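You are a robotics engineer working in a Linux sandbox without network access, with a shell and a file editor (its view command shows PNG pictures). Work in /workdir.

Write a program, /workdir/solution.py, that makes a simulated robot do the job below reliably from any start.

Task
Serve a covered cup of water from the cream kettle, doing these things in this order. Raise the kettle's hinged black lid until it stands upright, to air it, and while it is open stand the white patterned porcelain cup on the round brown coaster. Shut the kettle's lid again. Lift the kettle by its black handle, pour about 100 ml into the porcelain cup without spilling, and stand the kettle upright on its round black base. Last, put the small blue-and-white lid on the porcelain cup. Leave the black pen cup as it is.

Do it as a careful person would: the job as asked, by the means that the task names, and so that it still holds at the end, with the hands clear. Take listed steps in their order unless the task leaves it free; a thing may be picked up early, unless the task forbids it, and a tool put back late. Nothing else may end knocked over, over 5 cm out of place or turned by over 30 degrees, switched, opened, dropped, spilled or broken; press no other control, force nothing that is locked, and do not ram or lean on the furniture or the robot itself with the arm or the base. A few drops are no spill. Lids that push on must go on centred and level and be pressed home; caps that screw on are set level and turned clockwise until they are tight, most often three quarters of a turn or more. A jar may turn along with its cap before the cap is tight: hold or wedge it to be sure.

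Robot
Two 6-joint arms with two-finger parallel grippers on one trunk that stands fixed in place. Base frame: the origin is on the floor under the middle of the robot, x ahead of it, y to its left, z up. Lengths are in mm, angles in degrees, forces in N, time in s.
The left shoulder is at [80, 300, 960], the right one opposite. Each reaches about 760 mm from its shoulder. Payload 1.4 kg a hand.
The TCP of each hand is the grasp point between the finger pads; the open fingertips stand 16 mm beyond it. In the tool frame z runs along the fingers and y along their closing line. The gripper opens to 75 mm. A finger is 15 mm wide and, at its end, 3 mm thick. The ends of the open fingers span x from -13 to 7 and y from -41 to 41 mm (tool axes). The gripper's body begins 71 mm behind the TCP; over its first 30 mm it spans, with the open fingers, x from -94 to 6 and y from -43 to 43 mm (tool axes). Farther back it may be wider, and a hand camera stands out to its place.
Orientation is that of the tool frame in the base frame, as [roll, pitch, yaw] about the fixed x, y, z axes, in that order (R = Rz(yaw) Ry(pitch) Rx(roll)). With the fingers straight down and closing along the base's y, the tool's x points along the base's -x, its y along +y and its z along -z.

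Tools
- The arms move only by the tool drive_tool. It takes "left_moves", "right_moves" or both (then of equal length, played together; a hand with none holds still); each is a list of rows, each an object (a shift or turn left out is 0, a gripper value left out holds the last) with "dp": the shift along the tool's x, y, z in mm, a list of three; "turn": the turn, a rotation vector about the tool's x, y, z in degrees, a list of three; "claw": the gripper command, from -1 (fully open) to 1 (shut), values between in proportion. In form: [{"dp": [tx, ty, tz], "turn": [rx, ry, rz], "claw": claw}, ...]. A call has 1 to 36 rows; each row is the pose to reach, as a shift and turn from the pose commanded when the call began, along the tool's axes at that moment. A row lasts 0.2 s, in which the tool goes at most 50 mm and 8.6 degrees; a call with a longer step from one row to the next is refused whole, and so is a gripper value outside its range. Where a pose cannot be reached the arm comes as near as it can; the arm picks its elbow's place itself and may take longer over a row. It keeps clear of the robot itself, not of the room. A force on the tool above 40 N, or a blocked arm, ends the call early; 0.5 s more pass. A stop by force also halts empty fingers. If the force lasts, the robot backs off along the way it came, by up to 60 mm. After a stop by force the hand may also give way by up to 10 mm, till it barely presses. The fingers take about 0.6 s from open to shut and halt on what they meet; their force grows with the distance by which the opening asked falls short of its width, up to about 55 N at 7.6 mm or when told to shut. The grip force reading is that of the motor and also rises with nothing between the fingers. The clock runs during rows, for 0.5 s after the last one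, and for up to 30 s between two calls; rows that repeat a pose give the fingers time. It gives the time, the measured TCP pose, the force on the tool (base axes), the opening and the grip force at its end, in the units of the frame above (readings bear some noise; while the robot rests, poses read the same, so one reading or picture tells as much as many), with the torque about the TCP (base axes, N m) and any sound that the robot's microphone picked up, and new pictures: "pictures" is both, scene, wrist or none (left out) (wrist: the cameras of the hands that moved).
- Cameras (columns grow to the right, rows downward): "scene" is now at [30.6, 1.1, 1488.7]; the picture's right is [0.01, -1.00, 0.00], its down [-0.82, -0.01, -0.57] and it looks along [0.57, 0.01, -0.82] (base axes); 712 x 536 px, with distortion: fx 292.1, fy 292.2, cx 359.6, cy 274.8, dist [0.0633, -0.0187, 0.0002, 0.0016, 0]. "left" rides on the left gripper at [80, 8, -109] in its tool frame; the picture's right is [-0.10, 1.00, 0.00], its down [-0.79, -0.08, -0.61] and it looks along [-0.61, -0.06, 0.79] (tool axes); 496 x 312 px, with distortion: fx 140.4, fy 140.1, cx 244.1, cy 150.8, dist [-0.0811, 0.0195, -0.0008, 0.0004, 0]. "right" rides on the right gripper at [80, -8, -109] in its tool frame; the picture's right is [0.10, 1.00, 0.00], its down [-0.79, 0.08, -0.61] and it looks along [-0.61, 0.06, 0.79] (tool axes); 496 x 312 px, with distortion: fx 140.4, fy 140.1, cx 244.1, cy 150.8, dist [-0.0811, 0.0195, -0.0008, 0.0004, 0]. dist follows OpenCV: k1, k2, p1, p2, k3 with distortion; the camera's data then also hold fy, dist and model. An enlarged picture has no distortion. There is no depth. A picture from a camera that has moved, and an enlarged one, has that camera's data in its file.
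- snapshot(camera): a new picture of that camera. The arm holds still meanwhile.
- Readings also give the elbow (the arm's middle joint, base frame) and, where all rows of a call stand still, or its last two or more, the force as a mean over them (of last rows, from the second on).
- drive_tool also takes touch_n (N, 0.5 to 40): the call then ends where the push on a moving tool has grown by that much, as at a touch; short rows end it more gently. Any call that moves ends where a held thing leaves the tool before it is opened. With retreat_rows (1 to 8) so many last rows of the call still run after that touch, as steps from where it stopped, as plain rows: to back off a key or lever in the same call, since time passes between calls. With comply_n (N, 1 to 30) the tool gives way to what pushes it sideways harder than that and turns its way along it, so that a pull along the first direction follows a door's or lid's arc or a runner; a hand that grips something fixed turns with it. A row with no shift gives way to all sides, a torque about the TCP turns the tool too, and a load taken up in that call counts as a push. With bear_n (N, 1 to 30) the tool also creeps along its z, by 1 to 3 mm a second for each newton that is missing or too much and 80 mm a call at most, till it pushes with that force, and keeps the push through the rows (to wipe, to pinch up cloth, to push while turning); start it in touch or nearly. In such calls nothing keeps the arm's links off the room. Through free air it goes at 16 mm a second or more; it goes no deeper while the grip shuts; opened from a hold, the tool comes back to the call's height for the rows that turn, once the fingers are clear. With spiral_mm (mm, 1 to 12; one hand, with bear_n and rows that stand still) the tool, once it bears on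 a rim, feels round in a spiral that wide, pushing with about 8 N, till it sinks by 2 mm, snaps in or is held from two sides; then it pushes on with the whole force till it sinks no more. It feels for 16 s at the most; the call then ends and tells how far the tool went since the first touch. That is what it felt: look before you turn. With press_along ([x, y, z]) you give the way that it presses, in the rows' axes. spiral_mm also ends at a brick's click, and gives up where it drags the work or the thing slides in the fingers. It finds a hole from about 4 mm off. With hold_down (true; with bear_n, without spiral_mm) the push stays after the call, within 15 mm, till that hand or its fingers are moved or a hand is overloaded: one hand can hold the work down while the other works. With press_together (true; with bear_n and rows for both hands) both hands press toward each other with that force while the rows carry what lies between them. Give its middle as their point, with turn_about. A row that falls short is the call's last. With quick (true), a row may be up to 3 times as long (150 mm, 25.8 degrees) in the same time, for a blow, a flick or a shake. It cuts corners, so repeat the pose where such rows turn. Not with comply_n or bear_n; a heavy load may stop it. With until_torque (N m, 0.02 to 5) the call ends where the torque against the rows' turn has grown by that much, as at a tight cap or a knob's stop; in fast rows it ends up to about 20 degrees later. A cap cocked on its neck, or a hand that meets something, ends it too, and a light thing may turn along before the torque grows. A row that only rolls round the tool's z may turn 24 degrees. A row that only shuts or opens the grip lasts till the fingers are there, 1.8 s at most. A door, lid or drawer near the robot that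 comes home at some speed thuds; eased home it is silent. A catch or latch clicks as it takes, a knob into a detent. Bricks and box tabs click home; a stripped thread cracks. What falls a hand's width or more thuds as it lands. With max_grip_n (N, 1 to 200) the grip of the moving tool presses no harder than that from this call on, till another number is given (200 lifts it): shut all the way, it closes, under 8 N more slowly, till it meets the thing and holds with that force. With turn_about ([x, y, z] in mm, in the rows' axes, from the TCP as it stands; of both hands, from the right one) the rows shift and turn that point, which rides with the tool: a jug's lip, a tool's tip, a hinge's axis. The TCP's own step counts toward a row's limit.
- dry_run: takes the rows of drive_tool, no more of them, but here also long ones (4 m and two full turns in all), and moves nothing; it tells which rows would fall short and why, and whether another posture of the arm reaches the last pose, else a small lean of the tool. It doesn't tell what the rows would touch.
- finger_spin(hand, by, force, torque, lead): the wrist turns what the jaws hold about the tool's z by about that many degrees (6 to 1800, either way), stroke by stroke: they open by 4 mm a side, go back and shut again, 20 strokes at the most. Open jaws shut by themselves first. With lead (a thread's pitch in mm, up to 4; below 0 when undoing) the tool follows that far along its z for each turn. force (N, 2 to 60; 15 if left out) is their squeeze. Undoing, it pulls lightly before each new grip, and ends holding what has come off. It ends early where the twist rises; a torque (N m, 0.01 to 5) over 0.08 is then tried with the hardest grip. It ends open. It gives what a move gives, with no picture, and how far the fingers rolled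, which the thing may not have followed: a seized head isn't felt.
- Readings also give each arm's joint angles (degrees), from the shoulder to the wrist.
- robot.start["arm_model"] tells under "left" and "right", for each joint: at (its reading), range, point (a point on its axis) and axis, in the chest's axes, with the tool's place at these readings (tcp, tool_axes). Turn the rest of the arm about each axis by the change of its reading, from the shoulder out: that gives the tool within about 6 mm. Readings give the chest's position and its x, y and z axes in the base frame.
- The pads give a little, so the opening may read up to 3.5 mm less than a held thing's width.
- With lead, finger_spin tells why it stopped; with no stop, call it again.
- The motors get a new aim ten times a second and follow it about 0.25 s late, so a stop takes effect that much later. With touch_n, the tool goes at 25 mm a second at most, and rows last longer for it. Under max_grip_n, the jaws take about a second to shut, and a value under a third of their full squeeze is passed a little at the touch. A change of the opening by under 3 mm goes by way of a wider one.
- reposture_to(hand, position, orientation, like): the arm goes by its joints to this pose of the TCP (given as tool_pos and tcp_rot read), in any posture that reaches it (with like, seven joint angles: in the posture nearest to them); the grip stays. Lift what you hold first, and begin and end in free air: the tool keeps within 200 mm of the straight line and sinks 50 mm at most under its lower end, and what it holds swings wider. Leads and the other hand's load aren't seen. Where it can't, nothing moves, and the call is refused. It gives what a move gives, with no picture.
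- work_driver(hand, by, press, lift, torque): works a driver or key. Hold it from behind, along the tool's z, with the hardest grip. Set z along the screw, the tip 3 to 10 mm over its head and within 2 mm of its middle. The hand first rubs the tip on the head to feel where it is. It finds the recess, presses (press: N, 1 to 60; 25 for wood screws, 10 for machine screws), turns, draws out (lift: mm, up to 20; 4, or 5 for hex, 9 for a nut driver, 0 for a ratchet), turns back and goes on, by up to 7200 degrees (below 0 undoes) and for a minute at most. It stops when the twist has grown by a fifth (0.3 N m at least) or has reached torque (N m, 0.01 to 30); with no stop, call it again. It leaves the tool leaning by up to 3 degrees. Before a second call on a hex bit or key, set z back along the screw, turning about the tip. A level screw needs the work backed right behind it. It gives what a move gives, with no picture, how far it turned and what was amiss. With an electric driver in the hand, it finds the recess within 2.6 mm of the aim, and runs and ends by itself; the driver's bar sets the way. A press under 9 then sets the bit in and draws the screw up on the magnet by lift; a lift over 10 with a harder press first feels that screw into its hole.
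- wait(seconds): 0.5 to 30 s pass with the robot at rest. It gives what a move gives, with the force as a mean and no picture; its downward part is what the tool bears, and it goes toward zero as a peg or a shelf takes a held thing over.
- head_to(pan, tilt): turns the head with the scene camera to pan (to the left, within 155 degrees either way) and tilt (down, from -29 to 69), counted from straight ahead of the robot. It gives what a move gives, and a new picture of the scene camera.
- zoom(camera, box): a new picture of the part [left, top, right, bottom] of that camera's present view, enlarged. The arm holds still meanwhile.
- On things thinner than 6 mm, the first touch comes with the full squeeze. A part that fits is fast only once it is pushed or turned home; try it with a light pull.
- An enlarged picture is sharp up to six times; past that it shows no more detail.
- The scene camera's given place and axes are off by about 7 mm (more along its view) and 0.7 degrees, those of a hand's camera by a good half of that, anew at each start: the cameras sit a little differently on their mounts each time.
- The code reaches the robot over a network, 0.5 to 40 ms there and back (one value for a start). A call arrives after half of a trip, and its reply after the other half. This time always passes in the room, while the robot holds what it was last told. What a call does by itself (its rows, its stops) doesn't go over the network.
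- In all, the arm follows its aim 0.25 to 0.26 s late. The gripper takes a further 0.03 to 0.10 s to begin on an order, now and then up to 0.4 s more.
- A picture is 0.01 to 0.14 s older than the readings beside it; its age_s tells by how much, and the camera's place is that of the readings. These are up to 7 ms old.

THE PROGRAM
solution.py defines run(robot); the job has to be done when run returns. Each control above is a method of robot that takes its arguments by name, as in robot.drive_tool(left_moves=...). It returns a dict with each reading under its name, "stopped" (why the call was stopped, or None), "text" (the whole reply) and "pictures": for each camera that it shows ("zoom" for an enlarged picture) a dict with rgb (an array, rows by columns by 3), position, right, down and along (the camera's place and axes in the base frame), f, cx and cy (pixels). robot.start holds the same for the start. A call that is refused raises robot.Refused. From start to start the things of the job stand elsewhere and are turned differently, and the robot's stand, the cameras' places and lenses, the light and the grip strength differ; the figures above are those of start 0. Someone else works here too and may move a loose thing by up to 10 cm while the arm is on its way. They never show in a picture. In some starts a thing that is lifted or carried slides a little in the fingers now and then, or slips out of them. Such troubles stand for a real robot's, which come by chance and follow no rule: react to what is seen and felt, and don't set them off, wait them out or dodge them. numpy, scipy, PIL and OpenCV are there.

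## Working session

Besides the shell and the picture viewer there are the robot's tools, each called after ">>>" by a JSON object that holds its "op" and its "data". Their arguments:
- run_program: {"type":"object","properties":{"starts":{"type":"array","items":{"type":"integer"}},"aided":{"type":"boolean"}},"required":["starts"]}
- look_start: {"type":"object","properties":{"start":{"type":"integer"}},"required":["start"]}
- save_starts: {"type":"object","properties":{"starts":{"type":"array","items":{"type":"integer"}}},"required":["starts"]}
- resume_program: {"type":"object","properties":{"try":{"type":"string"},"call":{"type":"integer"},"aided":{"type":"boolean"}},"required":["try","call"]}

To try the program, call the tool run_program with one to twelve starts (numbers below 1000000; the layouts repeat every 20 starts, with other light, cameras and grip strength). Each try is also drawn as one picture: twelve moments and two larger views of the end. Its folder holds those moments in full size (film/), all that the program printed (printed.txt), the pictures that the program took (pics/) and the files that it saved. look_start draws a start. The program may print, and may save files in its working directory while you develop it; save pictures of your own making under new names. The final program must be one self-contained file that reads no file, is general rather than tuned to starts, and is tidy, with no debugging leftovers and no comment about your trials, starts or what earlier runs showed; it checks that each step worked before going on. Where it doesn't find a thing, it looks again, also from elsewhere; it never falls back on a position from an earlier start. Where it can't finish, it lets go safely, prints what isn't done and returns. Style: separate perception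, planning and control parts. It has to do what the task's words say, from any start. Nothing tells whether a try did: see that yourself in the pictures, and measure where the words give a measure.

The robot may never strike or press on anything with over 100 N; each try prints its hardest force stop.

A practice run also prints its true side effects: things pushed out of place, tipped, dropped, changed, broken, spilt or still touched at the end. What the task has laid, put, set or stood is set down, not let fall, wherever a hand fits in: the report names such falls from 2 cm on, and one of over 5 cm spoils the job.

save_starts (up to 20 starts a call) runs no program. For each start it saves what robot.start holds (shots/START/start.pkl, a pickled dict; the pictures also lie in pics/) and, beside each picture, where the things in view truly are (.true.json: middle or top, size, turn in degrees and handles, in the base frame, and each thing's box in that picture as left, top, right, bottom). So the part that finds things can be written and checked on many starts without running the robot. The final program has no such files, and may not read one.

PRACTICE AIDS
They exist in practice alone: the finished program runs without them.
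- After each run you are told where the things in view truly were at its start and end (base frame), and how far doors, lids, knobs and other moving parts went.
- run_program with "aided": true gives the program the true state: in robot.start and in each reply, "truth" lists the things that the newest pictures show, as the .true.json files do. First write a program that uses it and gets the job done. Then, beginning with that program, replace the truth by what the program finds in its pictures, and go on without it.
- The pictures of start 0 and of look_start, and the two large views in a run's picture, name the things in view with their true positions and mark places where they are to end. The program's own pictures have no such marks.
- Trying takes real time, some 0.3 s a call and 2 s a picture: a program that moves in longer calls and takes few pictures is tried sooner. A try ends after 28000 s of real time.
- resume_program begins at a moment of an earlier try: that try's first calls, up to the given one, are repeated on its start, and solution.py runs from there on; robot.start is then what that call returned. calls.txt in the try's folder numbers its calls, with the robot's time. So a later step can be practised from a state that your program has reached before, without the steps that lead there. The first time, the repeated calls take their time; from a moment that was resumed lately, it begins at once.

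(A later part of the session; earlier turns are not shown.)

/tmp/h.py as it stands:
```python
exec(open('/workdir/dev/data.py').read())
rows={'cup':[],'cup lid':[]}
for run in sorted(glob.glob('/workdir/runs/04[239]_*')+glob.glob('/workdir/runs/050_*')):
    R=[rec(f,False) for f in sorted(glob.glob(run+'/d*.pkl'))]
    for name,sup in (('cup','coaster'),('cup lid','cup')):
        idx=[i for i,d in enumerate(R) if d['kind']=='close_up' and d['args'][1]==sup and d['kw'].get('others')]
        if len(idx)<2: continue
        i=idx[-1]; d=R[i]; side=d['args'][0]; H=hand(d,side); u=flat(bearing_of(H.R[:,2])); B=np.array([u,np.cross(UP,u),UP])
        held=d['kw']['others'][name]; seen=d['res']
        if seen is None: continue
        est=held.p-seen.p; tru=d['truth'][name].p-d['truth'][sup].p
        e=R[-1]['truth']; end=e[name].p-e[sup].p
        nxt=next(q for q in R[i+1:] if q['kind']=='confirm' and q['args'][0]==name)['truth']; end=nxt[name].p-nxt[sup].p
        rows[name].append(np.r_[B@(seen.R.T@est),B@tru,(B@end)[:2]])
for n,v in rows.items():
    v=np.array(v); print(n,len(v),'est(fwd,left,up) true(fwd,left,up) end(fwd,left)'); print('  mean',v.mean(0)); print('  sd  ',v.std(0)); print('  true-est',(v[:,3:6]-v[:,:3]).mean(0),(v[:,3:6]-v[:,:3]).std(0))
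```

>>> {"op": "resume_program", "data": {"try": "054_start311", "call": 174, "aided": true}}

```text
start 311: the program ran to its end; ended at 485 s after 325 calls; force stops 1, the hardest at 40 N; side effects: none; picture: runs/060_start311/film.png
truly, at the start (base frame, mm): kettle lid middle [711.0, 67.0, 979.0], turned to -0.0 degrees (shut 0.0, open 82.0); porcelain cup middle [676.0, -264.0, 823.0], turned -173.0 degrees; coaster middle [539.0, -68.0, 784.0], turned 97.0 degrees; kettle middle [710.0, 39.0, 878.0], turned -90.0 degrees; kettle base top [800.0, -110.0, 797.0], turned 90.0 degrees; cup lid middle [550.0, -194.0, 796.0], turned 86.0 degrees; pen cup middle [615.0, -435.0, 836.0], turned -90.0 degrees; receipt pad middle [548.0, 513.0, 798.0], turned -98.0 degrees; envelope middle [550.0, 511.0, 794.0], turned -105.0 degrees; envelope middle [551.0, 509.0, 790.0], turned -110.0 degrees; notebook middle [615.0, -485.0, 783.0], turned -90.0 degrees; kettle switch middle [613.0, 15.0, 802.0], turned to -0.0 degrees (shut 0.0, open 14.0); paper stack middle [684.0, 515.0, 784.0], turned -93.0 degrees; tissue roll middle [705.0, 562.0, 839.0], turned -90.0 degrees; brass windmill middle [735.0, -550.0, 921.0], turned -125.0 degrees; windmill rotor middle [722.0, -541.0, 1011.0], turned to 0.0 degrees (shut 0.0, open 360.0)
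truly, at the end (base frame, mm): kettle lid middle [714.0, 77.0, 979.0], turned to -0.0 degrees (shut 0.0, open 82.0); porcelain cup middle [543.0, -65.0, 830.0], turned -150.0 degrees; coaster middle [539.0, -68.0, 784.0], turned 97.0 degrees; kettle middle [728.0, 53.0, 878.0], turned -59.0 degrees; kettle base top [800.0, -110.0, 797.0], turned 90.0 degrees; cup lid middle [550.0, -194.0, 796.0], turned 86.0 degrees; receipt pad middle [548.0, 513.0, 798.0], turned -98.0 degrees; envelope middle [550.0, 511.0, 794.0], turned -105.0 degrees; envelope middle [551.0, 509.0, 790.0], turned -110.0 degrees; pen cup middle [615.0, -435.0, 836.0], turned -90.0 degrees
truly, parts that move: kettle lid turns from 0 (shut) to 82 (open) degrees: -0 at the start, -0 to -0 on the way, -0 at the end; kettle switch turns from 0 (shut) to 14 (open) degrees: -0 at the start, -0 to -0 on the way, 0 at the end; windmill rotor turns from 0 (shut) to 360 (open) degrees: 0 at the start, 0 to 0 on the way, 0 at the end; wide desk drawer slides from 0 (shut) to 320 (open) mm: 0 at the start, 0 to 0 on the way, 0 at the end
While trying to pour the water: stopped (right hand): the arm was blocked; the commanded pose is now the measured one.
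While trying to pour the water: stopped (right hand): the arm was blocked; the commanded pose is now the measured one.
While putting the kettle back: stopped (right hand): the force on the tool passed its limit at 40 N (the readings are from after the stop); the commanded pose is now the measured one.
While trying to pour the water: the right arm does not reach.
While trying to pour the water: the right arm does not reach.
While trying to pour the water: the right arm does not reach.
While trying to pour the water: the right arm does not reach.
Stopped, because 6 tries to pour the water failed. Not done: pour the water; stand the kettle on its base; put the lid on the cup.
```

>>> {"op": "resume_program", "data": {"try": "042_start24", "call": 156, "aided": true}}

```text
start 24: the program ran to its end; ended at 482 s after 389 calls; force stops 0; side effects: none; picture: runs/061_start24/film.png
truly, at the start (base frame, mm): kettle lid middle [661.0, 167.0, 979.0], turned to -0.0 degrees (shut 0.0, open 82.0); porcelain cup middle [634.0, -179.0, 823.0], turned -77.0 degrees; coaster middle [550.0, -30.0, 784.0], turned -90.0 degrees; kettle middle [660.0, 139.0, 878.0], turned -90.0 degrees; kettle base top [750.0, -10.0, 797.0], turned 90.0 degrees; cup lid middle [500.0, -150.0, 796.0], turned 4.0 degrees; pen cup middle [565.0, -335.0, 836.0], turned -90.0 degrees; notebook middle [565.0, -385.0, 783.0], turned -90.0 degrees; kettle switch middle [563.0, 115.0, 802.0], turned to -0.0 degrees (shut 0.0, open 14.0); brass windmill middle [685.0, -450.0, 921.0], turned -125.0 degrees; windmill rotor middle [672.0, -441.0, 1011.0], turned to 0.0 degrees (shut 0.0, open 360.0); envelope middle [501.0, 609.0, 790.0], turned -110.0 degrees; envelope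 middle [500.0, 611.0, 794.0], turned -105.0 degrees; receipt pad middle [498.0, 613.0, 798.0], turned -98.0 degrees; paper stack middle [634.0, 615.0, 784.0], turned -93.0 degrees; tissue roll middle [655.0, 662.0, 839.0], turned -90.0 degrees
truly, at the end (base frame, mm): kettle lid middle [743.0, -13.0, 995.0], turned to -0.0 degrees (shut 0.0, open 82.0); porcelain cup middle [552.0, -27.0, 830.0], turned -58.0 degrees; coaster middle [550.0, -30.0, 784.0], turned -90.0 degrees; kettle middle [718.0, -27.0, 894.0], turned -149.0 degrees; cup lid middle [552.0, -25.0, 889.0], turned 15.0 degrees; pen cup middle [565.0, -335.0, 836.0], turned -90.0 degrees; notebook middle [565.0, -385.0, 783.0], turned -90.0 degrees; receipt pad middle [498.0, 613.0, 798.0], turned -98.0 degrees; envelope middle [500.0, 611.0, 794.0], turned -105.0 degrees; envelope middle [501.0, 609.0, 790.0], turned -110.0 degrees; windmill rotor middle [672.0, -441.0, 1011.0], turned to 0.0 degrees (shut 0.0, open 360.0)
truly, parts that move: kettle lid turns from 0 (shut) to 82 (open) degrees: -0 at the start, -0 to 82 on the way, -0 at the end; kettle switch turns from 0 (shut) to 14 (open) degrees: -0 at the start, -0 to -0 on the way, 0 at the end; windmill rotor turns from 0 (shut) to 360 (open) degrees: 0 at the start, 0 to 0 on the way, 0 at the end; right top desk drawer slides from 0 (shut) to 360 (open) mm: 0 at the start, 0 to 0 on the way, 0 at the end; wide desk drawer slides from 0 (shut) to 320 (open) mm: 0 at the start, 0 to 0 on the way, 0 at the end; right shallow desk drawer slides from 0 (shut) to 360 (open) mm: 0 at the start, 0 to 0 on the way, 0 at the end; remote cooler key slides from 0 (shut) to 3 (open) mm: -0 at the start, -0 to -0 on the way, -0 at the end
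While trying to put the lid on the cup: the cup lid has been moved.
Done: the covered cup holds about 95 ml.
```

```bash
cd /workdir; f=runs/060_start311/log.txt; grep -n ">>>" $f | cut -c1-190; n=$(grep -n "arm was blocked" $f | head -1 | cut -d: -f1); sed -n "$((n-24)),$((n+1))p" $f | cut -c1-235 | sed 's/ F \[[^]]*\]//'; grep -n ">>>" runs/061_start24/log.txt | cut -c1-190
```

```text
3:>>> grip [-98.3  -5.1 157.9] [ 11.3 -52.2 -18.2] shift [  0.   0. -10.]
5:>>> way back [710.  70. 780.] 119.99999999999999 [([726.0, -9.0, 838.0], 38), ([720.0, 14.0, 848.0], 38), ([701.0, 85.0, 849.0], 39)] 1.079837017
55:>>> stands [702.7  79.4 779.9] [ -0.1   0.2 121.4]
100:>>> While trying to pour the water: stopped (right hand): the arm was blocked; the commanded pose is now the measured one.
102:>>> way back [713.9  73.1 776.6] 121.87113033420952 [([700.0, 68.0, 778.0], 1), ([704.0, 70.0, 800.0], 1), ([714.0, 73.0, 797.0], 0)] 1.1754504649999973
161:>>> While trying to pour the water: stopped (right hand): the arm was blocked; the commanded pose is now the measured one.
163:>>> way back [717.9  72.4 776.7] 122.6034895076641 [([701.0, 66.0, 779.0], 1), ([705.0, 68.0, 800.0], 1), ([718.0, 72.0, 797.0], 0)] 1.1280549419999986
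174:>>> While putting the kettle back: stopped (right hand): the force on the tool passed its limit at 40 N (the readings are from after the stop); the commanded pose is now the measured one
176:>>> way back [717.9  72.4 776.7] 122.6034895076641 [([718.0, 62.0, 777.0], 1), ([678.0, 63.0, 801.0], 0), ([718.0, 72.0, 797.0], 0)] 0.7561271980000015
233:>>> While trying to pour the water: the right arm does not reach.
257:>>> While trying to pour the water: the right arm does not reach.
278:>>> While trying to pour the water: the right arm does not reach.
300:>>> While trying to pour the water: the right arm does not reach.
311:>>> Stopped, because 6 tries to pour the water failed. Not done: pour the water; stand the kettle on its base; put the lid on the cup.
d022 239.4 confirm pen cup scene 0.65/1.00 at [ 633.8 -447.2  770.4] err [ 18.8 -12.2  -9.6] 0.1s 
    #86 251.4 driv r [ 239.2 -391.  1030.2] w 45.8 0.1  
    #87 257.4 driv r [683.2 -37.6 954.3] w 45.8 0.1  
d023 257.4 confirm kettle scene 0.83/0.98 at [713.9  73.2 776.5] lid 0 err [11.  -6.3 -3.4] [-0.1 -0.5  0.5] 0.3s 
d024 257.4 close_up right kettle 0.82/0.74 moved [ 1.2  9.8 -9. ] [-1.8  1.5 -0.1] 0.2s 
    #90 259.5 driv r [712.6  -8.3 945. ] w 45.8 0.0  
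d025 259.5 close_up right kettle 0.81/0.65 moved [ 0.8 -0.4  1.8] [-0.   0.   0.1] 0.1s 
    #92 260.9 driv r [738.4   7.6 945.2] w 45.8 0.0  
d026 260.9 close_up right kettle 0.79/0.55 moved [0.9 0.  1.5] [ 0.1 -0.   0.1] 0.1s 
    #94 262.4 driv r [750.3  16.4 926.8] w 45.8 0.0  
    #95 263.5 driv r [748.6  17.1 957.3] w 46.1 1.0  
    #96 264.6 driv r [751.1  18.4 955.4] w 45.8 0.0  
    #97 265.8 driv r [748.5  16.2 942.5] w 45.8 0.1  
    #98 266.9 driv r [750.3  17.7 947.3] w 45.8 0.0  
    #99 267.6 driv r [750.8  16.9 948. ] w 45.8 0.0  
    #100 268.7 driv r [751.1  17.1 946.7] w 24.0 52.4  
    #102 270.5 repo r [751.2  15.8 951.5] w 24.0 51.9   q [18.02, 84.1, 27.74, -22.25, 15.4, 87.41] lead [0.01, -1.37, -0.89, -2.08, 0.52, 3.6] W 2.875 goalerr [ 1.3 -1.1  5.8]
    #103 271.2 repo r [751.5  15.4 943.1] w 24.0 51.6   q [17.98, 84.75, 27.33, -21.36, 15.39, 87.51] lead [0.04, -3.52, -1.43, -6.45, 0.58, 5.14] W 5.75 goalerr [ 1.6 -1.5 -2.6]
    #104 271.9 repo r [751.8  14.6 953. ] w 24.0 52.1   q [17.94, 84.13, 27.85, -22.81, 15.29, 88.22] lead [0.09, -4.38, -2.9, -8.48, 0.73, 6.08] W 8.625 goalerr [ 1.9 -2.3  7.3]
    #105 272.7 repo r [751.7  15.7 948.9] w 24.0 51.9   q [17.89, 85.52, 25.54, -21.27, 15.91, 89.16] lead [0.13, -7.26, -1.54, -13.48, 0.16, 6.78] W 11.5 goalerr [ 1.8 -1.2  3.2]
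    #106 273.4 repo r [749.8  15.2 957.4] w 24.0 51.6   q [17.95, 82.34, 29.92, -22.37, 15.65, 88.63] lead [0.1, -6.12, -4.48, -11.54, 0.19, 6.05] W 11.5 goalerr [ 0.1 -1.5 -0. ]
    #107 274.2 repo r [750.   15.6 955.3] w 24.0 52.2   q [17.93, 82.23, 28.33, -18.17, 15.91, 88.14] lead [0.15, -8.15, -3.08, -13.57, -0.06, 5.96] W 11.5 goalerr [  0.5  -1.  -13.8]
    #108 274.9 repo r [749.2  16.5 955.6] w 24.0 52.1   q [18.04, 81.79, 29.2, -18.7, 15.79, 87.78] lead [0.06, -8.33, -4.45, -12.67, 0.04, 6.02] W 11.5 goalerr [ -0.1  -0.1 -19.3]
    #109 275.6 repo r [750.   16.8 955.5] w 24.0 51.7   q [18.04, 82.48, 27.68, -17.78, 15.78, 87.65] lead [0.08, -10.0, -4.28, -12.92, -0.04, 5.86] W 11.5 goalerr [  0.8   0.3 -25.3]
    #110 276.3 repo r [748.5  15.1 972.3] w 23.8 51.7 stopped (right hand): the arm was blocked; the commanded pose is now the measured one ['stopped (right hand): the arm was blocked; the commanded pose is now the m
>>> While trying to pour the water: stopped (right hand): the arm was blocked; the commanded pose is now the measured one.
3:>>> grip [-77.2  15.7 203.7] [-4.3 -8.6 -7.1] shift [  0.   0. -10.]
5:>>> way back [660. 170. 780.] 90.0 [([634.0, 129.0, 802.0], 6), ([606.0, 161.0, 807.0], 5), ([660.0, 170.0, 800.0], 0)] 0.02158925399999978
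35:>>> stands [656.  179.  779.9] [-0.3 -0.1 90.7]
287:>>> While trying to put the lid on the cup: the cup lid has been moved.
338:>>> Done: the covered cup holds about 95 ml.
```

```bash
cd /workdir && cat build.sh && wc -l src/*.py && cat src/d_planning.py
```

```text
#!/bin/bash
cd /workdir; cat src/*.py > solution.py
for h in "$@"; do cat dev/hook_$h.py >> solution.py; done
  193 src/a_geometry.py
  136 src/b_shapes.py
  160 src/c1_outlines.py
  229 src/c2_fitting.py
  196 src/c3_eyes.py
  380 src/d_planning.py
  197 src/e_control.py
  378 src/f_job.py
 1869 total
# ======================================================================================
# Planning
# ======================================================================================

PARKED = {side: Pose(np.array([240.0, 390.0 * chain.sign, 1030.0]), tool_axes(20 * chain.sign, 70))
          for side, chain in CHAINS.items()}
LOOKOUTS = {side: Pose(np.array([500.0, 340.0 * chain.sign, 1100.0]), tool_axes(-40 * chain.sign, 45))
            for side, chain in CHAINS.items()}
TRUNK = (0, 0, 130, 2000)
LOW_CARRY, KETTLE_CARRY = (20, 35, 60, 110, 135), (46, 75, 125)  # heights to choose from

# An option is (margin, cost, plan). To hand over is to stand the kettle down for the other arm to take it on.
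NO_WAY, HAND_OVER = (-100, 0, None), (30, 25, None)


class Room:
    """What one arm has to keep clear of."""

    def __init__(self, scene, side, target=None, held=None):
        self.side, self.chain, self.held = side, CHAINS[side], held
        self.wrist_sag = 18 if held == "kettle" else 0  # degrees of the joint's range that the load takes up
        other = PARKED[other_side(side)].p
        posts = [(TRUNK, None), ((other[0] - 20, other[1], 100, 2000), None)]
        extras = {"kettle": OPEN_LID_POSTS if scene.lid_angle > 10 else [], "pen cup": ORNAMENT_POSTS}
        for name, pose in scene.without(held).things.items():
            for x, y, radius, height in POSTS[name] + extras.get(name, []):
                centre = pose.at([x, y, height])
                posts.append(((centre[0], centre[1], radius, centre[2]), name))
        self.posts = np.array([post for post, _ in posts], float)
        self.others = self.posts[[name is None or name != target for _, name in posts]]

    @staticmethod
    def gap(shape, posts):
        across = apart(shape[:, None], posts[None]) - posts[:, 2]
        above = shape[:, 2:3] - posts[:, 3]
        gaps = np.where((across > 0) & (above > 0), np.hypot(across, above), np.maximum(across, above))
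        return (gaps - shape[:, 3:]).min(initial=np.inf)

    def margin(self, hand, load=None):
        """The least room (mm) to the arm's limits and to the things around; load is the held thing's pose."""
        joints, reach = self.chain.solve(hand)
        reach = min(reach, 8 * (joints[3] - self.chain.LOW[3] - self.wrist_sag))
        if reach < 0:
            return reach - 100
        body = arm_balls(self.side, hand)
        tips = np.vstack([placed(hand, FINGERS)] + ([placed(load, BALLS[self.held])] if load else []))
        return min(3 + reach / 1.5, (body[:, 2] - body[:, 3]).min() - DESK,
                   self.gap(body[body[:, 0] > 170], self.posts), self.gap(tips, self.others))

    def least(self, poses, hand_for=None):
        """The least margin at these poses: of the hand or, with hand_for, of the thing that it holds."""
        least = np.inf
        for pose in poses:
            least = min(least, self.margin(hand_for(pose), pose) if hand_for else self.margin(pose))
            if least < 0:
                break
        return least


def merit(option):
    """The margin counts up to 30 mm, its first half twice, and the cost is taken off."""
    return min(option[0], 30) + min(option[0] - 15, 0) - option[1]


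def first_of(options):
    """The option with the most merit among those that leave some room."""
    return max((option for option in options if option[0] > 3), key=merit, default=NO_WAY)


def best(options, what):
    option = first_of(options)
    if option is NO_WAY:
        raise Trouble(f"there is no way to {what}")
    return option[2]


def free_way(room, start, end):
    """A way for the empty hand, even in the joints, with a high stop if need be."""
    def through(stops):
        way = []
        for a, b in zip(stops, stops[1:]):
            qa, qb = room.chain.joints(a), room.chain.joints(b)
            count = int(max(a.gap(b)[0] / 30, abs(qb - qa).max() / 5)) + 1
            way += [room.chain.pose(qa + (qb - qa) * (i + 1) / count) for i in range(count)]
        return way

    def raised(pose, rise, pull):
        return pose.shifted(rise * UP - pull * flat(bearing_of(pose.p - room.chain.root)))

    wanted = min(30, room.margin(start), room.margin(end)) - 3
    found = []
    for rise, pull in sorted(product((0, 60, 130, 200), (0, 70, 140)), key=sum):
        high = [raised(start, rise, pull), raised(end, rise, pull)]
        for stops in [high[:1], high[1:], high] if rise + pull else [[]]:
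            if all(room.chain.room(stop) > 0 for stop in stops):
                way = through([start] + stops + [end])
                found.append((room.least(way), way))
                if found[-1][0] >= wanted:
                    return way
    return max(found, key=lambda option: option[0])[1]


def carry_way(room, name, start, end, hand_for, heights=None):
    """Poses of a held thing from start to end: as low as may be, and round what is in the way."""
    across = flat(bearing_of(end.p - start.p) + 90)
    heights = heights or (KETTLE_CARRY if name == "kettle" else LOW_CARRY)
    lows = [pose.p[2] + (name == "kettle") * KETTLE_RADIUS * min(pose.R[2, 0], 0) for pose in (start, end)]
    swerves, options = (0, 40, -40, 80, -80, 130, -130, 200, -200), []
    for cost, height, first, second in sorted((h / 4 + (abs(a) + abs(b) + abs(a - b)) / 80, h, a, b)
                                              for h, a, b in product(heights, swerves, swerves)):
        if merit(first_of(options)) > 30 - cost:
            break
        a, b = (pose.shifted((max(DESK + height, *lows) - low) * UP) for pose, low in zip((start, end), lows))
        bends = [a.towards(b, 0.25).shifted(first * across), a.towards(b, 0.75).shifted(second * across)]
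        lasts = [b]
        if name == "kettle":  # far out, the arm may not reach as high as it does on the way
            cost += max(overreach(room.side, stop) - overreach(room.side, end) for stop in (*bends, b)) / 3
            lasts.append(b.towards(end, 0.8))
        options += [(room.least(subdivide([a, *bends, last], 30, 10), hand_for), cost + (b.p[2] - last.p[2]) / 15,
                     [start, a, *bends, last, end]) for last in lasts]
    return best(options, f"carry the {name}")


def overreach(side, kettle):
    """How much farther out the kettle is than the shoulder can raise it with ease."""
    return max(0, apart(kettle.p, CHAINS[side].root) - 670)


def lift_goal(room, name, start, hand_for):
    """Where a thing is first lifted to. From afar the kettle is drawn in as well, as far as there is room."""
    if name != "kettle":
        return start.shifted(LOW_CARRY[0] * UP)
    inward = overreach(room.side, start) * flat(bearing_of(room.chain.root - start.p))
    part = next((part for part in (1, 0.7, 0.4) if room.least([start.shifted(part * inward)], hand_for) > 10), 0)
    return start.shifted(part * inward + KETTLE_CARRY[0] * UP)


class Grasp(NamedTuple):
    side: str
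    grip: Pose  # the hand in the thing's frame
    approach: np.ndarray  # from there to where the hand waits, in the hand's frame
    target: str
    turn: np.ndarray = np.eye(3)  # that a round thing is to have where it is set down

    def is_like(self, other):
        return (self.side, self.target) == (other.side, other.target) and self.grip.gap(other.grip)[1] < 9

    def at(self, thing):
        return thing @ self.grip

    def before(self, thing):
        return self.at(thing) @ Pose(self.approach)


def choose_grasp(grasps_in, scene, tried):
    """The best grasp that is unlike those tried in vain. What seems just out of reach may truly be nearer."""
    options = grasps_in(scene)
    if first_of(options) is NO_WAY:
        options = grasps_in(scene.shifted(-15 * X))
    return best([(margin, cost + 10 * sum(map(grasp.is_like, tried)), grasp) for margin, cost, grasp in options],
                "take hold")


def within_reach(grasp, planned, seen):
    """The hand at the grasp on the thing as it is seen; turned as seen too, as far as the arm allows."""
    aligned = grasp.at(seen)
    plain = Pose(aligned.p, grasp.at(planned).R)
    hands = [aligned.towards(plain, part) for part in (0, 0.5, 1)]
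    hands += [plain.turned(rot(unit(np.cross(plain.R[:, 2], UP)), rise), plain.p) for rise in (3, 6)]
    return max(hands, key=lambda hand: min(CHAINS[grasp.side].room(hand), 8))


def knob_grasps(scene):
    """Take the knob of the kettle's lid from the side, so that the hand mostly rolls with the lid."""
    kettle, options = scene.things["kettle"], []
    for side, hand, slant, pitch in product(SIDES, (1, -1), range(-30, 31, 5), (2, 6, 15)):
        room = Room(scene._replace(lid_angle=0), side, "kettle")
        grip = Pose(KNOB + (pitch / 5 - 3) * UP, tool_axes(-hand * (90 - slant), pitch)).backed(4)
        grasp = Grasp(side, grip, 15 * grip.R[2] - 60 * UP, "kettle lid")
        lids = [lid_pose(kettle, angle) for angle in (0, 30, 60, LID_OPEN + 3)]
        margin = room.least([grasp.at(lid) for lid in lids] + [grasp.before(lid) for lid in lids[::3]])
        cost = abs(slant) / 5 + pitch / 5 + max(strain(side, grasp.at(lid)) for lid in lids[::3])
        options.append((margin, cost, grasp))
    return options


def strain(side, hand):
    """A cost for a bent wrist and a long reach."""
    joints, room = CHAINS[side].solve(hand)
    return abs(joints[4]) / 20 + apart(hand.p, CHAINS[side].root) / 200 + max(0, 25 - room)


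def transfer_grasps(scene, name, grips, approach):
    """Grasps that take a round thing to its seat; it may be turned about the upright on the way."""
    thing, goal, options = Pose(scene.things[name].p), scene.seat(name), []
    for side in SIDES:
        pick, place = Room(scene, side, name), Room(scene, side, scene.under(goal, name), name)
        root = CHAINS[side].root
        for grip, cost in grips:
            def choose(room, point):
                choices = []
                for turn in range(-45, 46, 15):
                    R = rot(UP, bearing_of(point - root) + turn)
                    hand = Pose(point, R) @ grip
                    margin = room.least([hand, hand @ Pose(approach(grip)), hand.shifted(45 * UP)])
                    choices.append((min(margin, 30) - abs(turn) / 10, margin, R))
                return max(choices, key=lambda choice: choice[0])
            first, last = choose(pick, thing.p), choose(place, goal)
            grasp = Grasp(side, Pose(np.zeros(3), first[2]) @ grip, approach(grip), name, last[2] @ first[2].T)
            margin = min(first[1], last[1])
            cost += min(margin, 30) - min(first[0], last[0]) + strain(side, grasp.at(thing))
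            options.append((margin, cost, grasp))
    return options


def cup_grasps(scene):
    """Pinch the cup's wall at its rim, since the cup is wider than the gripper opens."""
    grips = []
    for pitch, hand in product((25, 30, 35, 42, 50, 60), (1, -1)):
        depth = min(6, pitch / 2 - 12)
        point = np.array([0, hand * (CUP_RADIUS + CUP_BORE) / 2, CUP_HEIGHT - depth])
        grips.append((Pose(point, tool_axes(0, pitch)), (60 - pitch) / 3))
    return transfer_grasps(scene, "cup", grips, lambda grip: 35 * grip.R[2] - 35 * UP)


def cup_lid_grasps(scene):
    """Take the cup's lid by its knob with the fingertips."""
    grips = []
    for pitch in (35, 45, 55, 68):
        R = tool_axes(0, pitch)
        grips.append((Pose(CUP_LID_HEIGHT * UP - R @ [-3, 0, 6], R), (68 - pitch) / 4))
    return transfer_grasps(scene, "cup lid", grips, lambda grip: 15 * grip.R[2] - 30 * UP)


class Pour(NamedTuple):
    """A way to tip the kettle over a cup. Meanwhile it swings round the cup on to its bearing and loses its rise."""
    cup: Pose
    bearing: float
    swing: float = 0.0
    rise: float = 0.0
    lookout: Pose = None  # where the free hand watches from if the head can't

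    def at(self, tilt):
        """The kettle's pose: the lip nears the cup as the foot comes up behind."""
        bearing = self.bearing + np.interp(tilt, (0, 60), (self.swing, 0))
        R = rot(UP, bearing) @ rot(Y, tilt)
        lip = self.cup.p - np.interp(tilt, (0, 30, 60, 72), (75, 62, 26, 16)) * flat(bearing)
        rise = np.interp(tilt, (30, 72), (self.rise, 0))
        lip[2] = max(self.cup.p[2] + CUP_HEIGHT + 26, DESK + 52 + LIP[2] * cos(tilt)) + rise
        return Pose(lip - R @ LIP, R)


def pourer_balls(side, hand, kettle):
    return np.vstack([arm_balls(side, hand), placed(hand, FINGERS), placed(kettle, BALLS["kettle"])])


def commanded_balls(side, hand, kettle):
    """The robot keeps its arms apart by their commands, and the command of a laden arm lies well above it."""
    chain, q = CHAINS[side], CHAINS[side].joints(hand)
    command = chain.pose(q + 1.1 * chain.sag(q, KETTLE_WEIGHT, hand.inverse().at(kettle.at(KETTLE_CENTRE))))
    return np.vstack([arm_balls(side, command), placed(command, FINGERS)])


def view_into_cup(eye, cup, shape):
    """How much of the cup's far wall is seen past these balls, from 0 to 1."""
    wall = cup.p + CUP_BORE * flat(bearing_of(cup.p - eye) + np.arange(-50, 51, 10)) + 45 * UP
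    return 1 - hidden(eye, wall, shape + (0, 0, 0, 6)).mean()


def pour_options(scene, side, hand_for):
    room, cup = Room(scene, side, "cup", "kettle"), scene.things["cup"]
    for bearing, rise in product(range(-180, 180, 10), (0, 85)):
        pours = [Pour(cup, bearing, swing, rise) for swing in range(-45, 46, 15)]
        tipped = room.least(map(pours[0].at, (84, 60, 72, 94)), hand_for)
        if tipped > 3:
            kettle = pours[0].at(84)
            blind = max(0, 0.7 - view_into_cup(scene.eye, cup, pourer_balls(side, hand_for(kettle), kettle)))
            cost = 12 * blind + 2 * strain(side, hand_for(kettle)) + rise / 20
            yield first_of((min(tipped, room.least(map(pour.at, (0, 15, 30, 45)), hand_for)),
                            cost + abs(pour.swing) / 8, pour) for pour in pours)


def stand_options(scene, side, hand_for):
    room = Room(scene, side, "base", "kettle")
    for bearing in range(-180, 180, 10):
        kettle = Pose(scene.seat("kettle"), rot(UP, bearing))
        hand = hand_for(kettle)
        margin = min(room.least([kettle, kettle.shifted(45 * UP)], hand_for), room.margin(hand.backed(85)))
        yield margin, strain(side, hand) - min(room.chain.room(hand), 70) / 10, kettle


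def lookout_options(scene, side, screen, taken):
    """Poses from which the free hand's camera looks into the cup, past the balls in screen and clear of those taken."""
    room, cup = Room(scene, side), scene.things["cup"]
    axes = np.array([tool_axes(bearing_of(cup.p - room.chain.root) + turn, pitch, roll) for turn, pitch, roll
                     in product(range(-60, 61, 20), range(10, 80, 15), range(-100, 101, 20))])
    for bearing, slope, distance in product(range(0, 360, 10), (48, 54), (230, 280, 340)):
        sight = -cos(slope) * flat(bearing) - sin(slope) * UP
        eye = cup.p + CUP_HEIGHT * UP - distance * sight
        view = view_into_cup(eye, cup, screen)
        x, y, z = (sight @ axes).T
        for R in axes[(view > 0.7) & (-0.35 * z < x) & (x < -0.05 * z) & (abs(y) < z)]:
            hand = Pose(eye - R @ camera_mount(side), R)
            margin = room.margin(hand)
            if margin > 3:
                shape = np.vstack([arm_balls(side, hand), placed(hand, FINGERS)])
                gap = (cdist(shape[:, :3], taken[:, :3]) - shape[:, 3:] - taken[:, 3]).min()
                yield min(margin, gap - 20), distance / 30 + 8 * abs(sight @ R[:, 1]) + 20 * (1 - view), hand


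def watched(scene, side, hand_for, option):
    """This option to pour, with the free hand to watch the cup where the kettle screens it from the head."""
    margin, cost, pour = option
    poses = [pour.at(tilt) for tilt in (84, 70, 55, 40, 20, 0)]
    screen = pourer_balls(side, hand_for(poses[0]), poses[0])
    if view_into_cup(scene.eye, pour.cup, screen) > 0.6:
        return option
    taken = np.vstack([shape(side, hand_for(pose), pose)
                       for pose, shape in product(poses, (pourer_balls, commanded_balls))])
    room, price, lookout = first_of(lookout_options(scene.having("kettle", poses[-1]), other_side(side), screen, taken))
    return min(margin, room), cost + price, pour._replace(lookout=lookout)


def best_pour(scene, side, hand_for):
    chosen = NO_WAY
    for option in sorted(pour_options(scene, side, hand_for), key=merit, reverse=True):
        if merit(option) > merit(chosen):
            chosen = first_of([chosen, watched(scene, side, hand_for, option)])
    return chosen


def handle_grasps(scene, pour):
    """Take the handle's top bar from the side, one finger under it, so that nothing hangs on friction."""
    kettle, options = scene.things["kettle"], []
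    for side, hand, slant in product(SIDES, (1, -1), (2, 12)):
        grip = Pose(TOP_BAR, tool_axes(-hand * (90 - slant), 0, hand * 90)).backed(slant / 3 - 1.5)
        grasp = Grasp(side, grip, -85 * UP, "kettle")
        margin = Room(scene, side, "kettle").least([grasp.at(kettle), grasp.before(kettle)])
        if margin < 0:
            continue
        cost = slant / 2 + strain(side, grasp.at(kettle)) + 2 * max(0, overreach(side, kettle) - 75)
        stand = first_of(stand_options(scene, side, grasp.at)) if "base" in scene.things else NO_WAY
        later = [best_pour(scene, side, grasp.at), first_of([stand, HAND_OVER])] if pour else [stand]
        for room, price, _ in later:
            margin, cost = min(margin, room), cost + price
        options.append((margin, cost, grasp))
    return options


def landing_for(chain, thing, hand_for):
    """This upright pose, tipped over the front of its foot by as much of a slip as the wrist can't make up for."""
    poses = (thing.turned(rot(thing.R[:, 1], lean), thing.at(KETTLE_RADIUS * X)) for lean in range(0, 61, 3))
    return next((pose for pose in poses if abs(chain.joints(hand_for(pose))[5]) < 108), thing)


def rocking_places(scene, grasp, origin, hand_for):
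    """Places, nearest to its origin first, with room to rock the kettle on to its foot and to take it anew."""
    laden, free = Room(scene, grasp.side, held="kettle"), Room(scene.without("kettle"), grasp.side)
    for x, y, turn in sorted(product((0, -30, -60), range(-90, 91, 30), range(-30, 31, 15)), key=norm):
        place = Pose(origin.p + (x, y, 0), rot(UP, turn) @ origin.R)
        landing = landing_for(laden.chain, place, hand_for)
        margin = min(laden.least([landing, landing.shifted(LOW_CARRY[0] * UP)], hand_for),
                     laden.margin(Pose(hand_for(place).p, hand_for(landing).R), place),
                     free.least([grasp.at(place), grasp.before(place)]))
        if margin > 3 and overreach(grasp.side, place) < overreach(grasp.side, origin) + 10:
            yield place


def way_back(scene, grasp, start, origin, hand_for):
    """Where a held thing is to be stood down again, and a low way there."""
    room, places = Room(scene, grasp.side, held=grasp.target), [origin]
    if landing_for(room.chain, origin, hand_for).gap(origin)[1] > 1:
        places = [*islice(rocking_places(scene, grasp, origin, hand_for), 4), origin]
    for place in places:
        with suppress(Trouble):
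            above = landing_for(room.chain, place, hand_for).shifted(LOW_CARRY[0] * UP)
            return place, carry_way(room, grasp.target, start, above, hand_for, LOW_CARRY)
    raise Trouble(f"there is no way back for the {grasp.target}")
```

```bash
cd /workdir && cat src/f_job.py
```

```text
# ======================================================================================
# The job
# ======================================================================================

class Handling(NamedTuple):
    opening: float
    release: float  # the opening to let go with; a finger that rests on the thing drags it along
    force: float
    widths: tuple  # the least and the most that the gripper reads with a sound hold
    weight: float
    centre: tuple  # of the weight, in the thing's frame


HANDLING = {
    "kettle lid": Handling(48, 48, 12, (10, 30), 0.0, (0, 0, 0)),
    "cup": Handling(40, 22, 25, (2.5, 14), 2.2, (0, 0, 40)),
    "kettle": Handling(46, 46, 200, (15, 44), KETTLE_WEIGHT, KETTLE_CENTRE),
    "cup lid": Handling(44, 32, 20, (8, 22), 0.8, (0, 0, 10)),
}
PORTION, ENOUGH = 100.0, 88.0  # ml
STEP_TIME = 0.85  # s from one look at the water to the next


class Hold:
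    """A thing in a hand. It ties the hand's readings to where the head sees the thing."""

    def __init__(self, arm, name, grip):
        self.arm, self.name, self.grip, self.width = arm, name, grip, arm.width
        self.shift, self.twist = np.zeros(3), np.eye(3)

    def corrected(self, hand):
        return Pose(hand.p + self.shift, self.twist @ hand.R)

    def thing_at(self, hand):
        return self.corrected(hand) @ self.grip.inverse()

    def hand_for(self, thing):
        hand = thing @ self.grip
        return Pose(hand.p - self.shift, self.twist.T @ hand.R)

    @property
    def pose(self):
        return self.thing_at(self.arm.pose)

    def seen_at(self, thing):
        hand, read = thing @ self.grip, self.arm.pose
        self.shift, self.twist = hand.p - read.p, hand.R @ read.R.T

    def slid_to(self, thing):
        """Like seen_at, but a change of the thing's slant, or a jump, is put down to the grip."""
        grip = (thing.inverse() @ self.corrected(self.arm.pose)).squared()
        self.grip = grip if norm(grip.p - self.grip.p) > 16 else Pose(self.grip.p, grip.R)
        self.seen_at(thing)

    def is_jolted(self):
        return abs(self.arm.width - self.width) > 0.8

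    def is_sound(self):
        least, most = HANDLING[self.name].widths
        return least < self.arm.width < most

    def check(self):
        self.arm.rest()
        self.width = self.arm.width
        if not self.is_sound():
            raise Trouble(f"the {self.name} is not in the fingers, which are {self.width:.0f} mm apart")


class Step(NamedTuple):
    what: str
    needs: tuple
    act: Callable
    done: Callable


class Job:
    TRIES = 6

    def __init__(self, robot):
        self.link = Link(robot)
        self.arms = {side: Arm(self.link, side) for side in SIDES}
        self.eyes = Eyes(self.link)
        self.scene = self.grasp = self.hold = self.origin = None
        self.aired, self.served, self.tried = False, 0.0, []
        self.steps = [
            Step("raise the kettle's lid", ("kettle",), lambda: self.swing_lid(LID_OPEN + 3),
                 lambda: self.aired or self.scene.lid_angle > 74),
            Step("stand the cup on the coaster", ("cup", "coaster"), lambda: self.transfer(cup_grasps),
                 lambda: self.scene.seated("cup")),
            Step("shut the kettle's lid", ("kettle",), lambda: self.swing_lid(-1),
                 lambda: self.aired and self.scene.lid_angle < 4),
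            Step("pour the water", ("kettle", "cup"), self.serve, lambda: self.served > ENOUGH),
            Step("stand the kettle on its base", ("kettle", "base"), self.serve, lambda: self.scene.seated("kettle")),
            Step("put the lid on the cup", ("cup lid", "cup"), lambda: self.transfer(cup_lid_grasps),
                 lambda: self.scene.seated("cup lid"))]

    def do(self):
        """Work on the first step that the cameras don't show to be done, till there is none."""
        tries, left = Counter(), self.steps
        try:
            self.get_ready()
            while left := self.steps_left():
                tries[left[0].what] += 1
                if tries[left[0].what] > self.TRIES:
                    raise Trouble(f"{self.TRIES} tries to {left[0].what} failed")
                self.attempt(left[0])
        except Trouble as trouble:
            print(f"Stopped, because {trouble}. Not done: {'; '.join(step.what for step in left)}.")
        else:
            print(f"Done: the covered cup holds about {self.served:.0f} ml.")

    def steps_left(self):
        self.aired = self.aired or (self.scene.lid_angle > 74 and self.scene.seated("cup"))
        return [step for step in self.steps if not step.done()]

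    def attempt(self, step):
        try:
            for name in step.needs:
                self.look_for(name)
            step.act()
            self.tried.clear()
        except Trouble as trouble:
            print(f"While trying to {step.what}: {trouble}.")
        self.put_back()
        self.withdraw()
        self.scene = self.eyes.survey(self.scene)

    def get_ready(self):
        for side, arm in self.arms.items():
            raised, sure = arm.goal.shifted(100 * UP), False
            for stop in (raised, raised.towards(PARKED[side], 0.5), PARKED[side]):
                with suppress(Trouble):
                    arm.move(stop, step=30)
                sure = sure or self.eyes.calibrate(side)
        self.scene = self.eyes.first_survey()

    def look_for(self, name):
        """Make sure that a thing's place is known: what the head misses, a hand seeks from the side."""
        for side in SIDES:
            if name not in self.scene.things:
                self.travel(side, LOOKOUTS[side])
                self.scene = self.eyes.search_aside(side, name, self.scene)
                self.travel(side, PARKED[side])
        if name not in self.scene.things:
            raise Trouble(f"the {name} is not to be seen")

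    def has_moved(self, name):
        """Look at a thing again, and tell whether it has left its place."""
        found = self.eyes.find(name, self.scene_now()).things.get(name)
        if found is None:
            raise Trouble(f"the {name} is not to be seen")
        moved = name not in self.scene.things or apart(found.p, self.scene.things[name].p) > 12
        if moved:
            self.scene = self.scene.having(name, found)
        return moved

    def scene_now(self):
        return self.scene.having(self.hold.name, self.hold.pose) if self.hold else self.scene

    # ---- taking, carrying and letting go

    def travel(self, side, goal):
        """Move an empty hand."""
        self.arms[side].follow(free_way(Room(self.scene_now(), side), self.arms[side].goal, goal))

    def park(self, side):
        if self.arms[side].goal.gap(PARKED[side])[0] > 30:
            self.travel(side, PARKED[side])

    def take(self, grasps_in):
        """Close in on a thing under the hand's camera and grip it."""
        grasp = choose_grasp(grasps_in, self.scene, self.tried)
        arm, name, handling = self.arms[grasp.side], grasp.target, HANDLING[grasp.target]
        whole = "kettle" if name == "kettle lid" else name
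        arm.open(handling.opening)
        self.travel(grasp.side, grasp.before(self.scene.frame(name)))
        if self.has_moved(whole):
            raise Trouble(f"the {whole} has been moved")
        self.grasp, self.origin, seen = grasp, self.scene.frame(name), self.scene
        self.tried.append(grasp)
        for part, leeway in ((0.6, 36), (0.25, 12), (0.0, 9)):
            pose = self.eyes.close_up(grasp.side, whole, seen.things[whole], leeway, seen.lid_angle)
            seen = seen.having(whole, pose)
            arm.reach(within_reach(grasp, self.origin, seen.frame(name)) @ Pose(part * grasp.approach))
        arm.shut(handling.force)
        hold = Hold(arm, name, seen.frame(name).inverse() @ arm.goal)
        hold.check()
        hold.seen_at(self.origin)
        return hold

    def pick_up(self, grasps_in):
        hold = self.hold = self.take(grasps_in)
        handling, room = HANDLING[hold.name], Room(self.scene, hold.arm.side, held=hold.name)
        hold.arm.bear(handling.weight, hold.grip.inverse().at(handling.centre))
        self.convey([lift_goal(room, hold.name, self.origin, hold.hand_for)], step=12)
        self.observe()

    def observe(self):
        """See how the held thing lies in the fingers, and where that puts it."""
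        hold = self.hold
        pried = hold.arm.width > hold.width + 2
        hold.check()
        if hold.name == "kettle":
            guesses = [hold.pose @ hold.grip @ grip.inverse() for grip in slipped_grips(hold.name, hold.grip)]
            hold.slid_to(self.eyes.follow(hold.name, guesses, self.scene) or hold.pose)
            if pried:
                raise Trouble("the kettle has slipped in the fingers")
        else:
            hold.grip = self.eyes.grip(hold.arm.side, hold.name, hold.grip) or hold.grip
            hold.seen_at(self.eyes.follow(hold.name, [hold.pose], self.scene) or hold.pose)

    def align(self):
        """Observe, and place a small thing by the support that its own hand's camera sees below it."""
        self.observe()
        hold, support = self.hold, self.scene.under(self.hold.pose.p, self.hold.name)
        if support and hold.name != "kettle":
            held, below = hold.arm.pose @ hold.grip.inverse(), self.scene.things[support]
            guess = held @ hold.pose.inverse() @ below
            with suppress(Trouble):
                seen = self.eyes.close_up(hold.arm.side, support, guess, 21, others={hold.name: held})
                hold.seen_at(below @ seen.inverse() @ held)

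    def convey(self, stops, step=24, turn=5):
        """Take the held thing through these poses; a heavy one step by step, with an eye on it."""
        hold, arm, count = self.hold, self.hold.arm, 0
        whole = subdivide([hold.thing_at(arm.goal), *stops], step, turn)
        if arm.laden:
            while stops:
                stop = hold.thing_at(arm.chain.nearest(hold.hand_for(stops[0])))
                way, count = subdivide([hold.thing_at(arm.goal), stop], step, turn), count + 1
                if count > 2 * len(whole) + 12:
                    raise Trouble(f"the {hold.name} does not get to where it is carried")
                arm.step(hold.hand_for(way[0] if len(way) > 1 else stops[0]))
                stops = stops[len(way) == 1:]
                if hold.is_jolted() or count % 4 == 0:
                    self.observe()
        else:
            arm.follow([hold.hand_for(pose) for pose in whole])
            hold.check()

    def carry(self, end):
        hold = self.hold
        room = Room(self.scene, hold.arm.side, held=hold.name)
        self.convey(carry_way(room, hold.name, hold.pose, end, hold.hand_for)[1:])

    def set_down(self, goal):
        """From a little above the goal. What has to come down leaning is rocked on to its foot in a loose grip."""
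        hold, arm = self.hold, self.hold.arm
        for height in (14, 8):
            self.align()
            landing = landing_for(arm.chain, goal, hold.hand_for)
            self.convey([landing.shifted(height * UP)], step=8)
            arm.settle()
        for pose in subdivide([landing.shifted(8 * UP), landing.shifted(-4 * UP)], 5, 4):
            arm.step(hold.hand_for(pose), learn=False)
        self.scene, self.hold = self.scene.having(hold.name, goal), None
        if landing.gap(goal)[1] > 1:
            arm.bear(arm.weight / 2, np.zeros(3))
            with suppress(Trouble):
                arm.loosen()
            arm.move(arm.goal.shifted(hold.hand_for(goal).p - hold.hand_for(landing).p), step=12)
        arm.bear(0.0, sink=10 * arm.laden)

    def put_on_support(self, choose_turn):
        """Carry the held thing over its support, which may be moved meanwhile, and set it down there."""
        name = self.hold.name
        support = SUPPORTS[name][0]
        self.has_moved(support)
        for _ in range(4):
            turn = choose_turn()
            self.carry(Pose(self.scene.seat(name) + 28 * UP, turn))
            self.observe()
            if not self.has_moved(support):
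                return self.set_down(Pose(self.scene.seat(name), turn))
        raise Trouble(f"the {support} does not stay in place")

    def put_back(self):
        """Return whatever is still held to where it was taken from, or else stand it down where it is."""
        for home in (True, True, True, True, False, False):
            if (hold := self.hold) and hold.is_sound():
                try:
                    with suppress(Trouble):
                        self.park(other_side(hold.arm.side))
                    self.observe()
                    goal = Pose(np.append(hold.pose.p[:2], DESK), hold.pose.upright().R)
                    if home:
                        goal, way = way_back(self.scene, self.grasp, hold.pose, self.origin, hold.hand_for)
                        self.convey(way[1:])
                    self.set_down(goal)
                except Trouble as trouble:
                    print(f"While putting the {hold.name} back: {trouble}.")
        self.hold = None

    def withdraw(self):
        """Open, back away and park."""
        if self.grasp:
            arm, grasp, self.grasp = self.arms[self.grasp.side], self.grasp, None
            for _ in range(3):
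                with suppress(Trouble):
                    arm.relax()
                    arm.open(max(arm.width, HANDLING[grasp.target].release))
                    break
            with suppress(Trouble):
                arm.move(arm.goal @ Pose(grasp.approach), step=15)
        for side in 2 * SIDES:
            with suppress(Trouble):
                self.park(side)

    # ---- the steps

    def swing_lid(self, angle):
        hold = self.take(knob_grasps)
        kettle = self.scene.things["kettle"]
        angles = np.linspace(self.scene.lid_angle, angle, 22)[1:]
        hold.arm.follow([hold.hand_for(lid_pose(kettle, now)) for now in angles])
        hold.arm.settle()
        self.scene = self.scene._replace(lid_angle=angle)

    def transfer(self, grasps_in):
        """Move a small thing on to its support."""
        self.pick_up(grasps_in)
        self.put_on_support(lambda: self.grasp.turn)

    def serve(self):
        """Lift the kettle, pour what the cup lacks, and stand the kettle on its base."""
        self.pick_up(lambda scene: handle_grasps(scene, self.served <= ENOUGH))
        side, hand_for = self.hold.arm.side, self.hold.hand_for
        if self.served <= ENOUGH:
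            self.fill(best([best_pour(self.scene, side, hand_for)], "pour"))
        self.put_on_support(lambda: best(stand_options(self.scene, side, hand_for), "reach the base with this arm").R)

    def fill(self, pour):
        free = other_side(self.hold.arm.side)
        self.carry(pour.at(0))
        if pour.lookout:
            self.travel(free, pour.lookout)
        self.observe()
        if self.has_moved("cup"):
            raise Trouble("the cup has been moved")
        camera, cup = (free, self.eyes.close_up(free, "cup", pour.cup, 60)) if pour.lookout else ("scene", pour.cup)

        def gauge():
            return self.eyes.water(camera, cup, self.scene_now().things)

        self.served = gauge()
        try:
            self.convey([pour.at(tilt) for tilt in (15, 30, 45, 60, 68)])
            self.observe()
            self.convey([pour.at(72)])
            self.hold.arm.settle()
            self.meter(gauge, pour, 72)
        finally:
            tilt = angle_between(self.hold.pose.R[:, 2], UP)
            self.convey([pour.at(back) for back in (60, 45, 30) if back <= tilt])
        self.convey([pour.at(15), pour.at(0)])
        self.park(free)

    def meter(self, gauge, pour, tilt):
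        """Tip the kettle ever more slowly as the cup fills, allowing for the water that is on its way."""
        while tilt < 90:
            before, self.served = self.served, gauge()
            flow = np.clip(self.served - before, 6, 24)  # in the time of one step
            lack = PORTION - self.served - flow / 2
            if lack > flow:
                tilt += np.clip(lack / 40, 0.2, 1)
            else:
                time.sleep(STEP_TIME * max(lack, 0) / flow)
                self.convey([pour.at(tilt - 8), pour.at(68)])
                self.served = gauge()
                if self.served > ENOUGH:
                    return
                tilt -= 2
            self.convey([pour.at(tilt)])
        raise Trouble("no more water is seen to reach the cup")


def run(robot):
    Job(robot).do()
```

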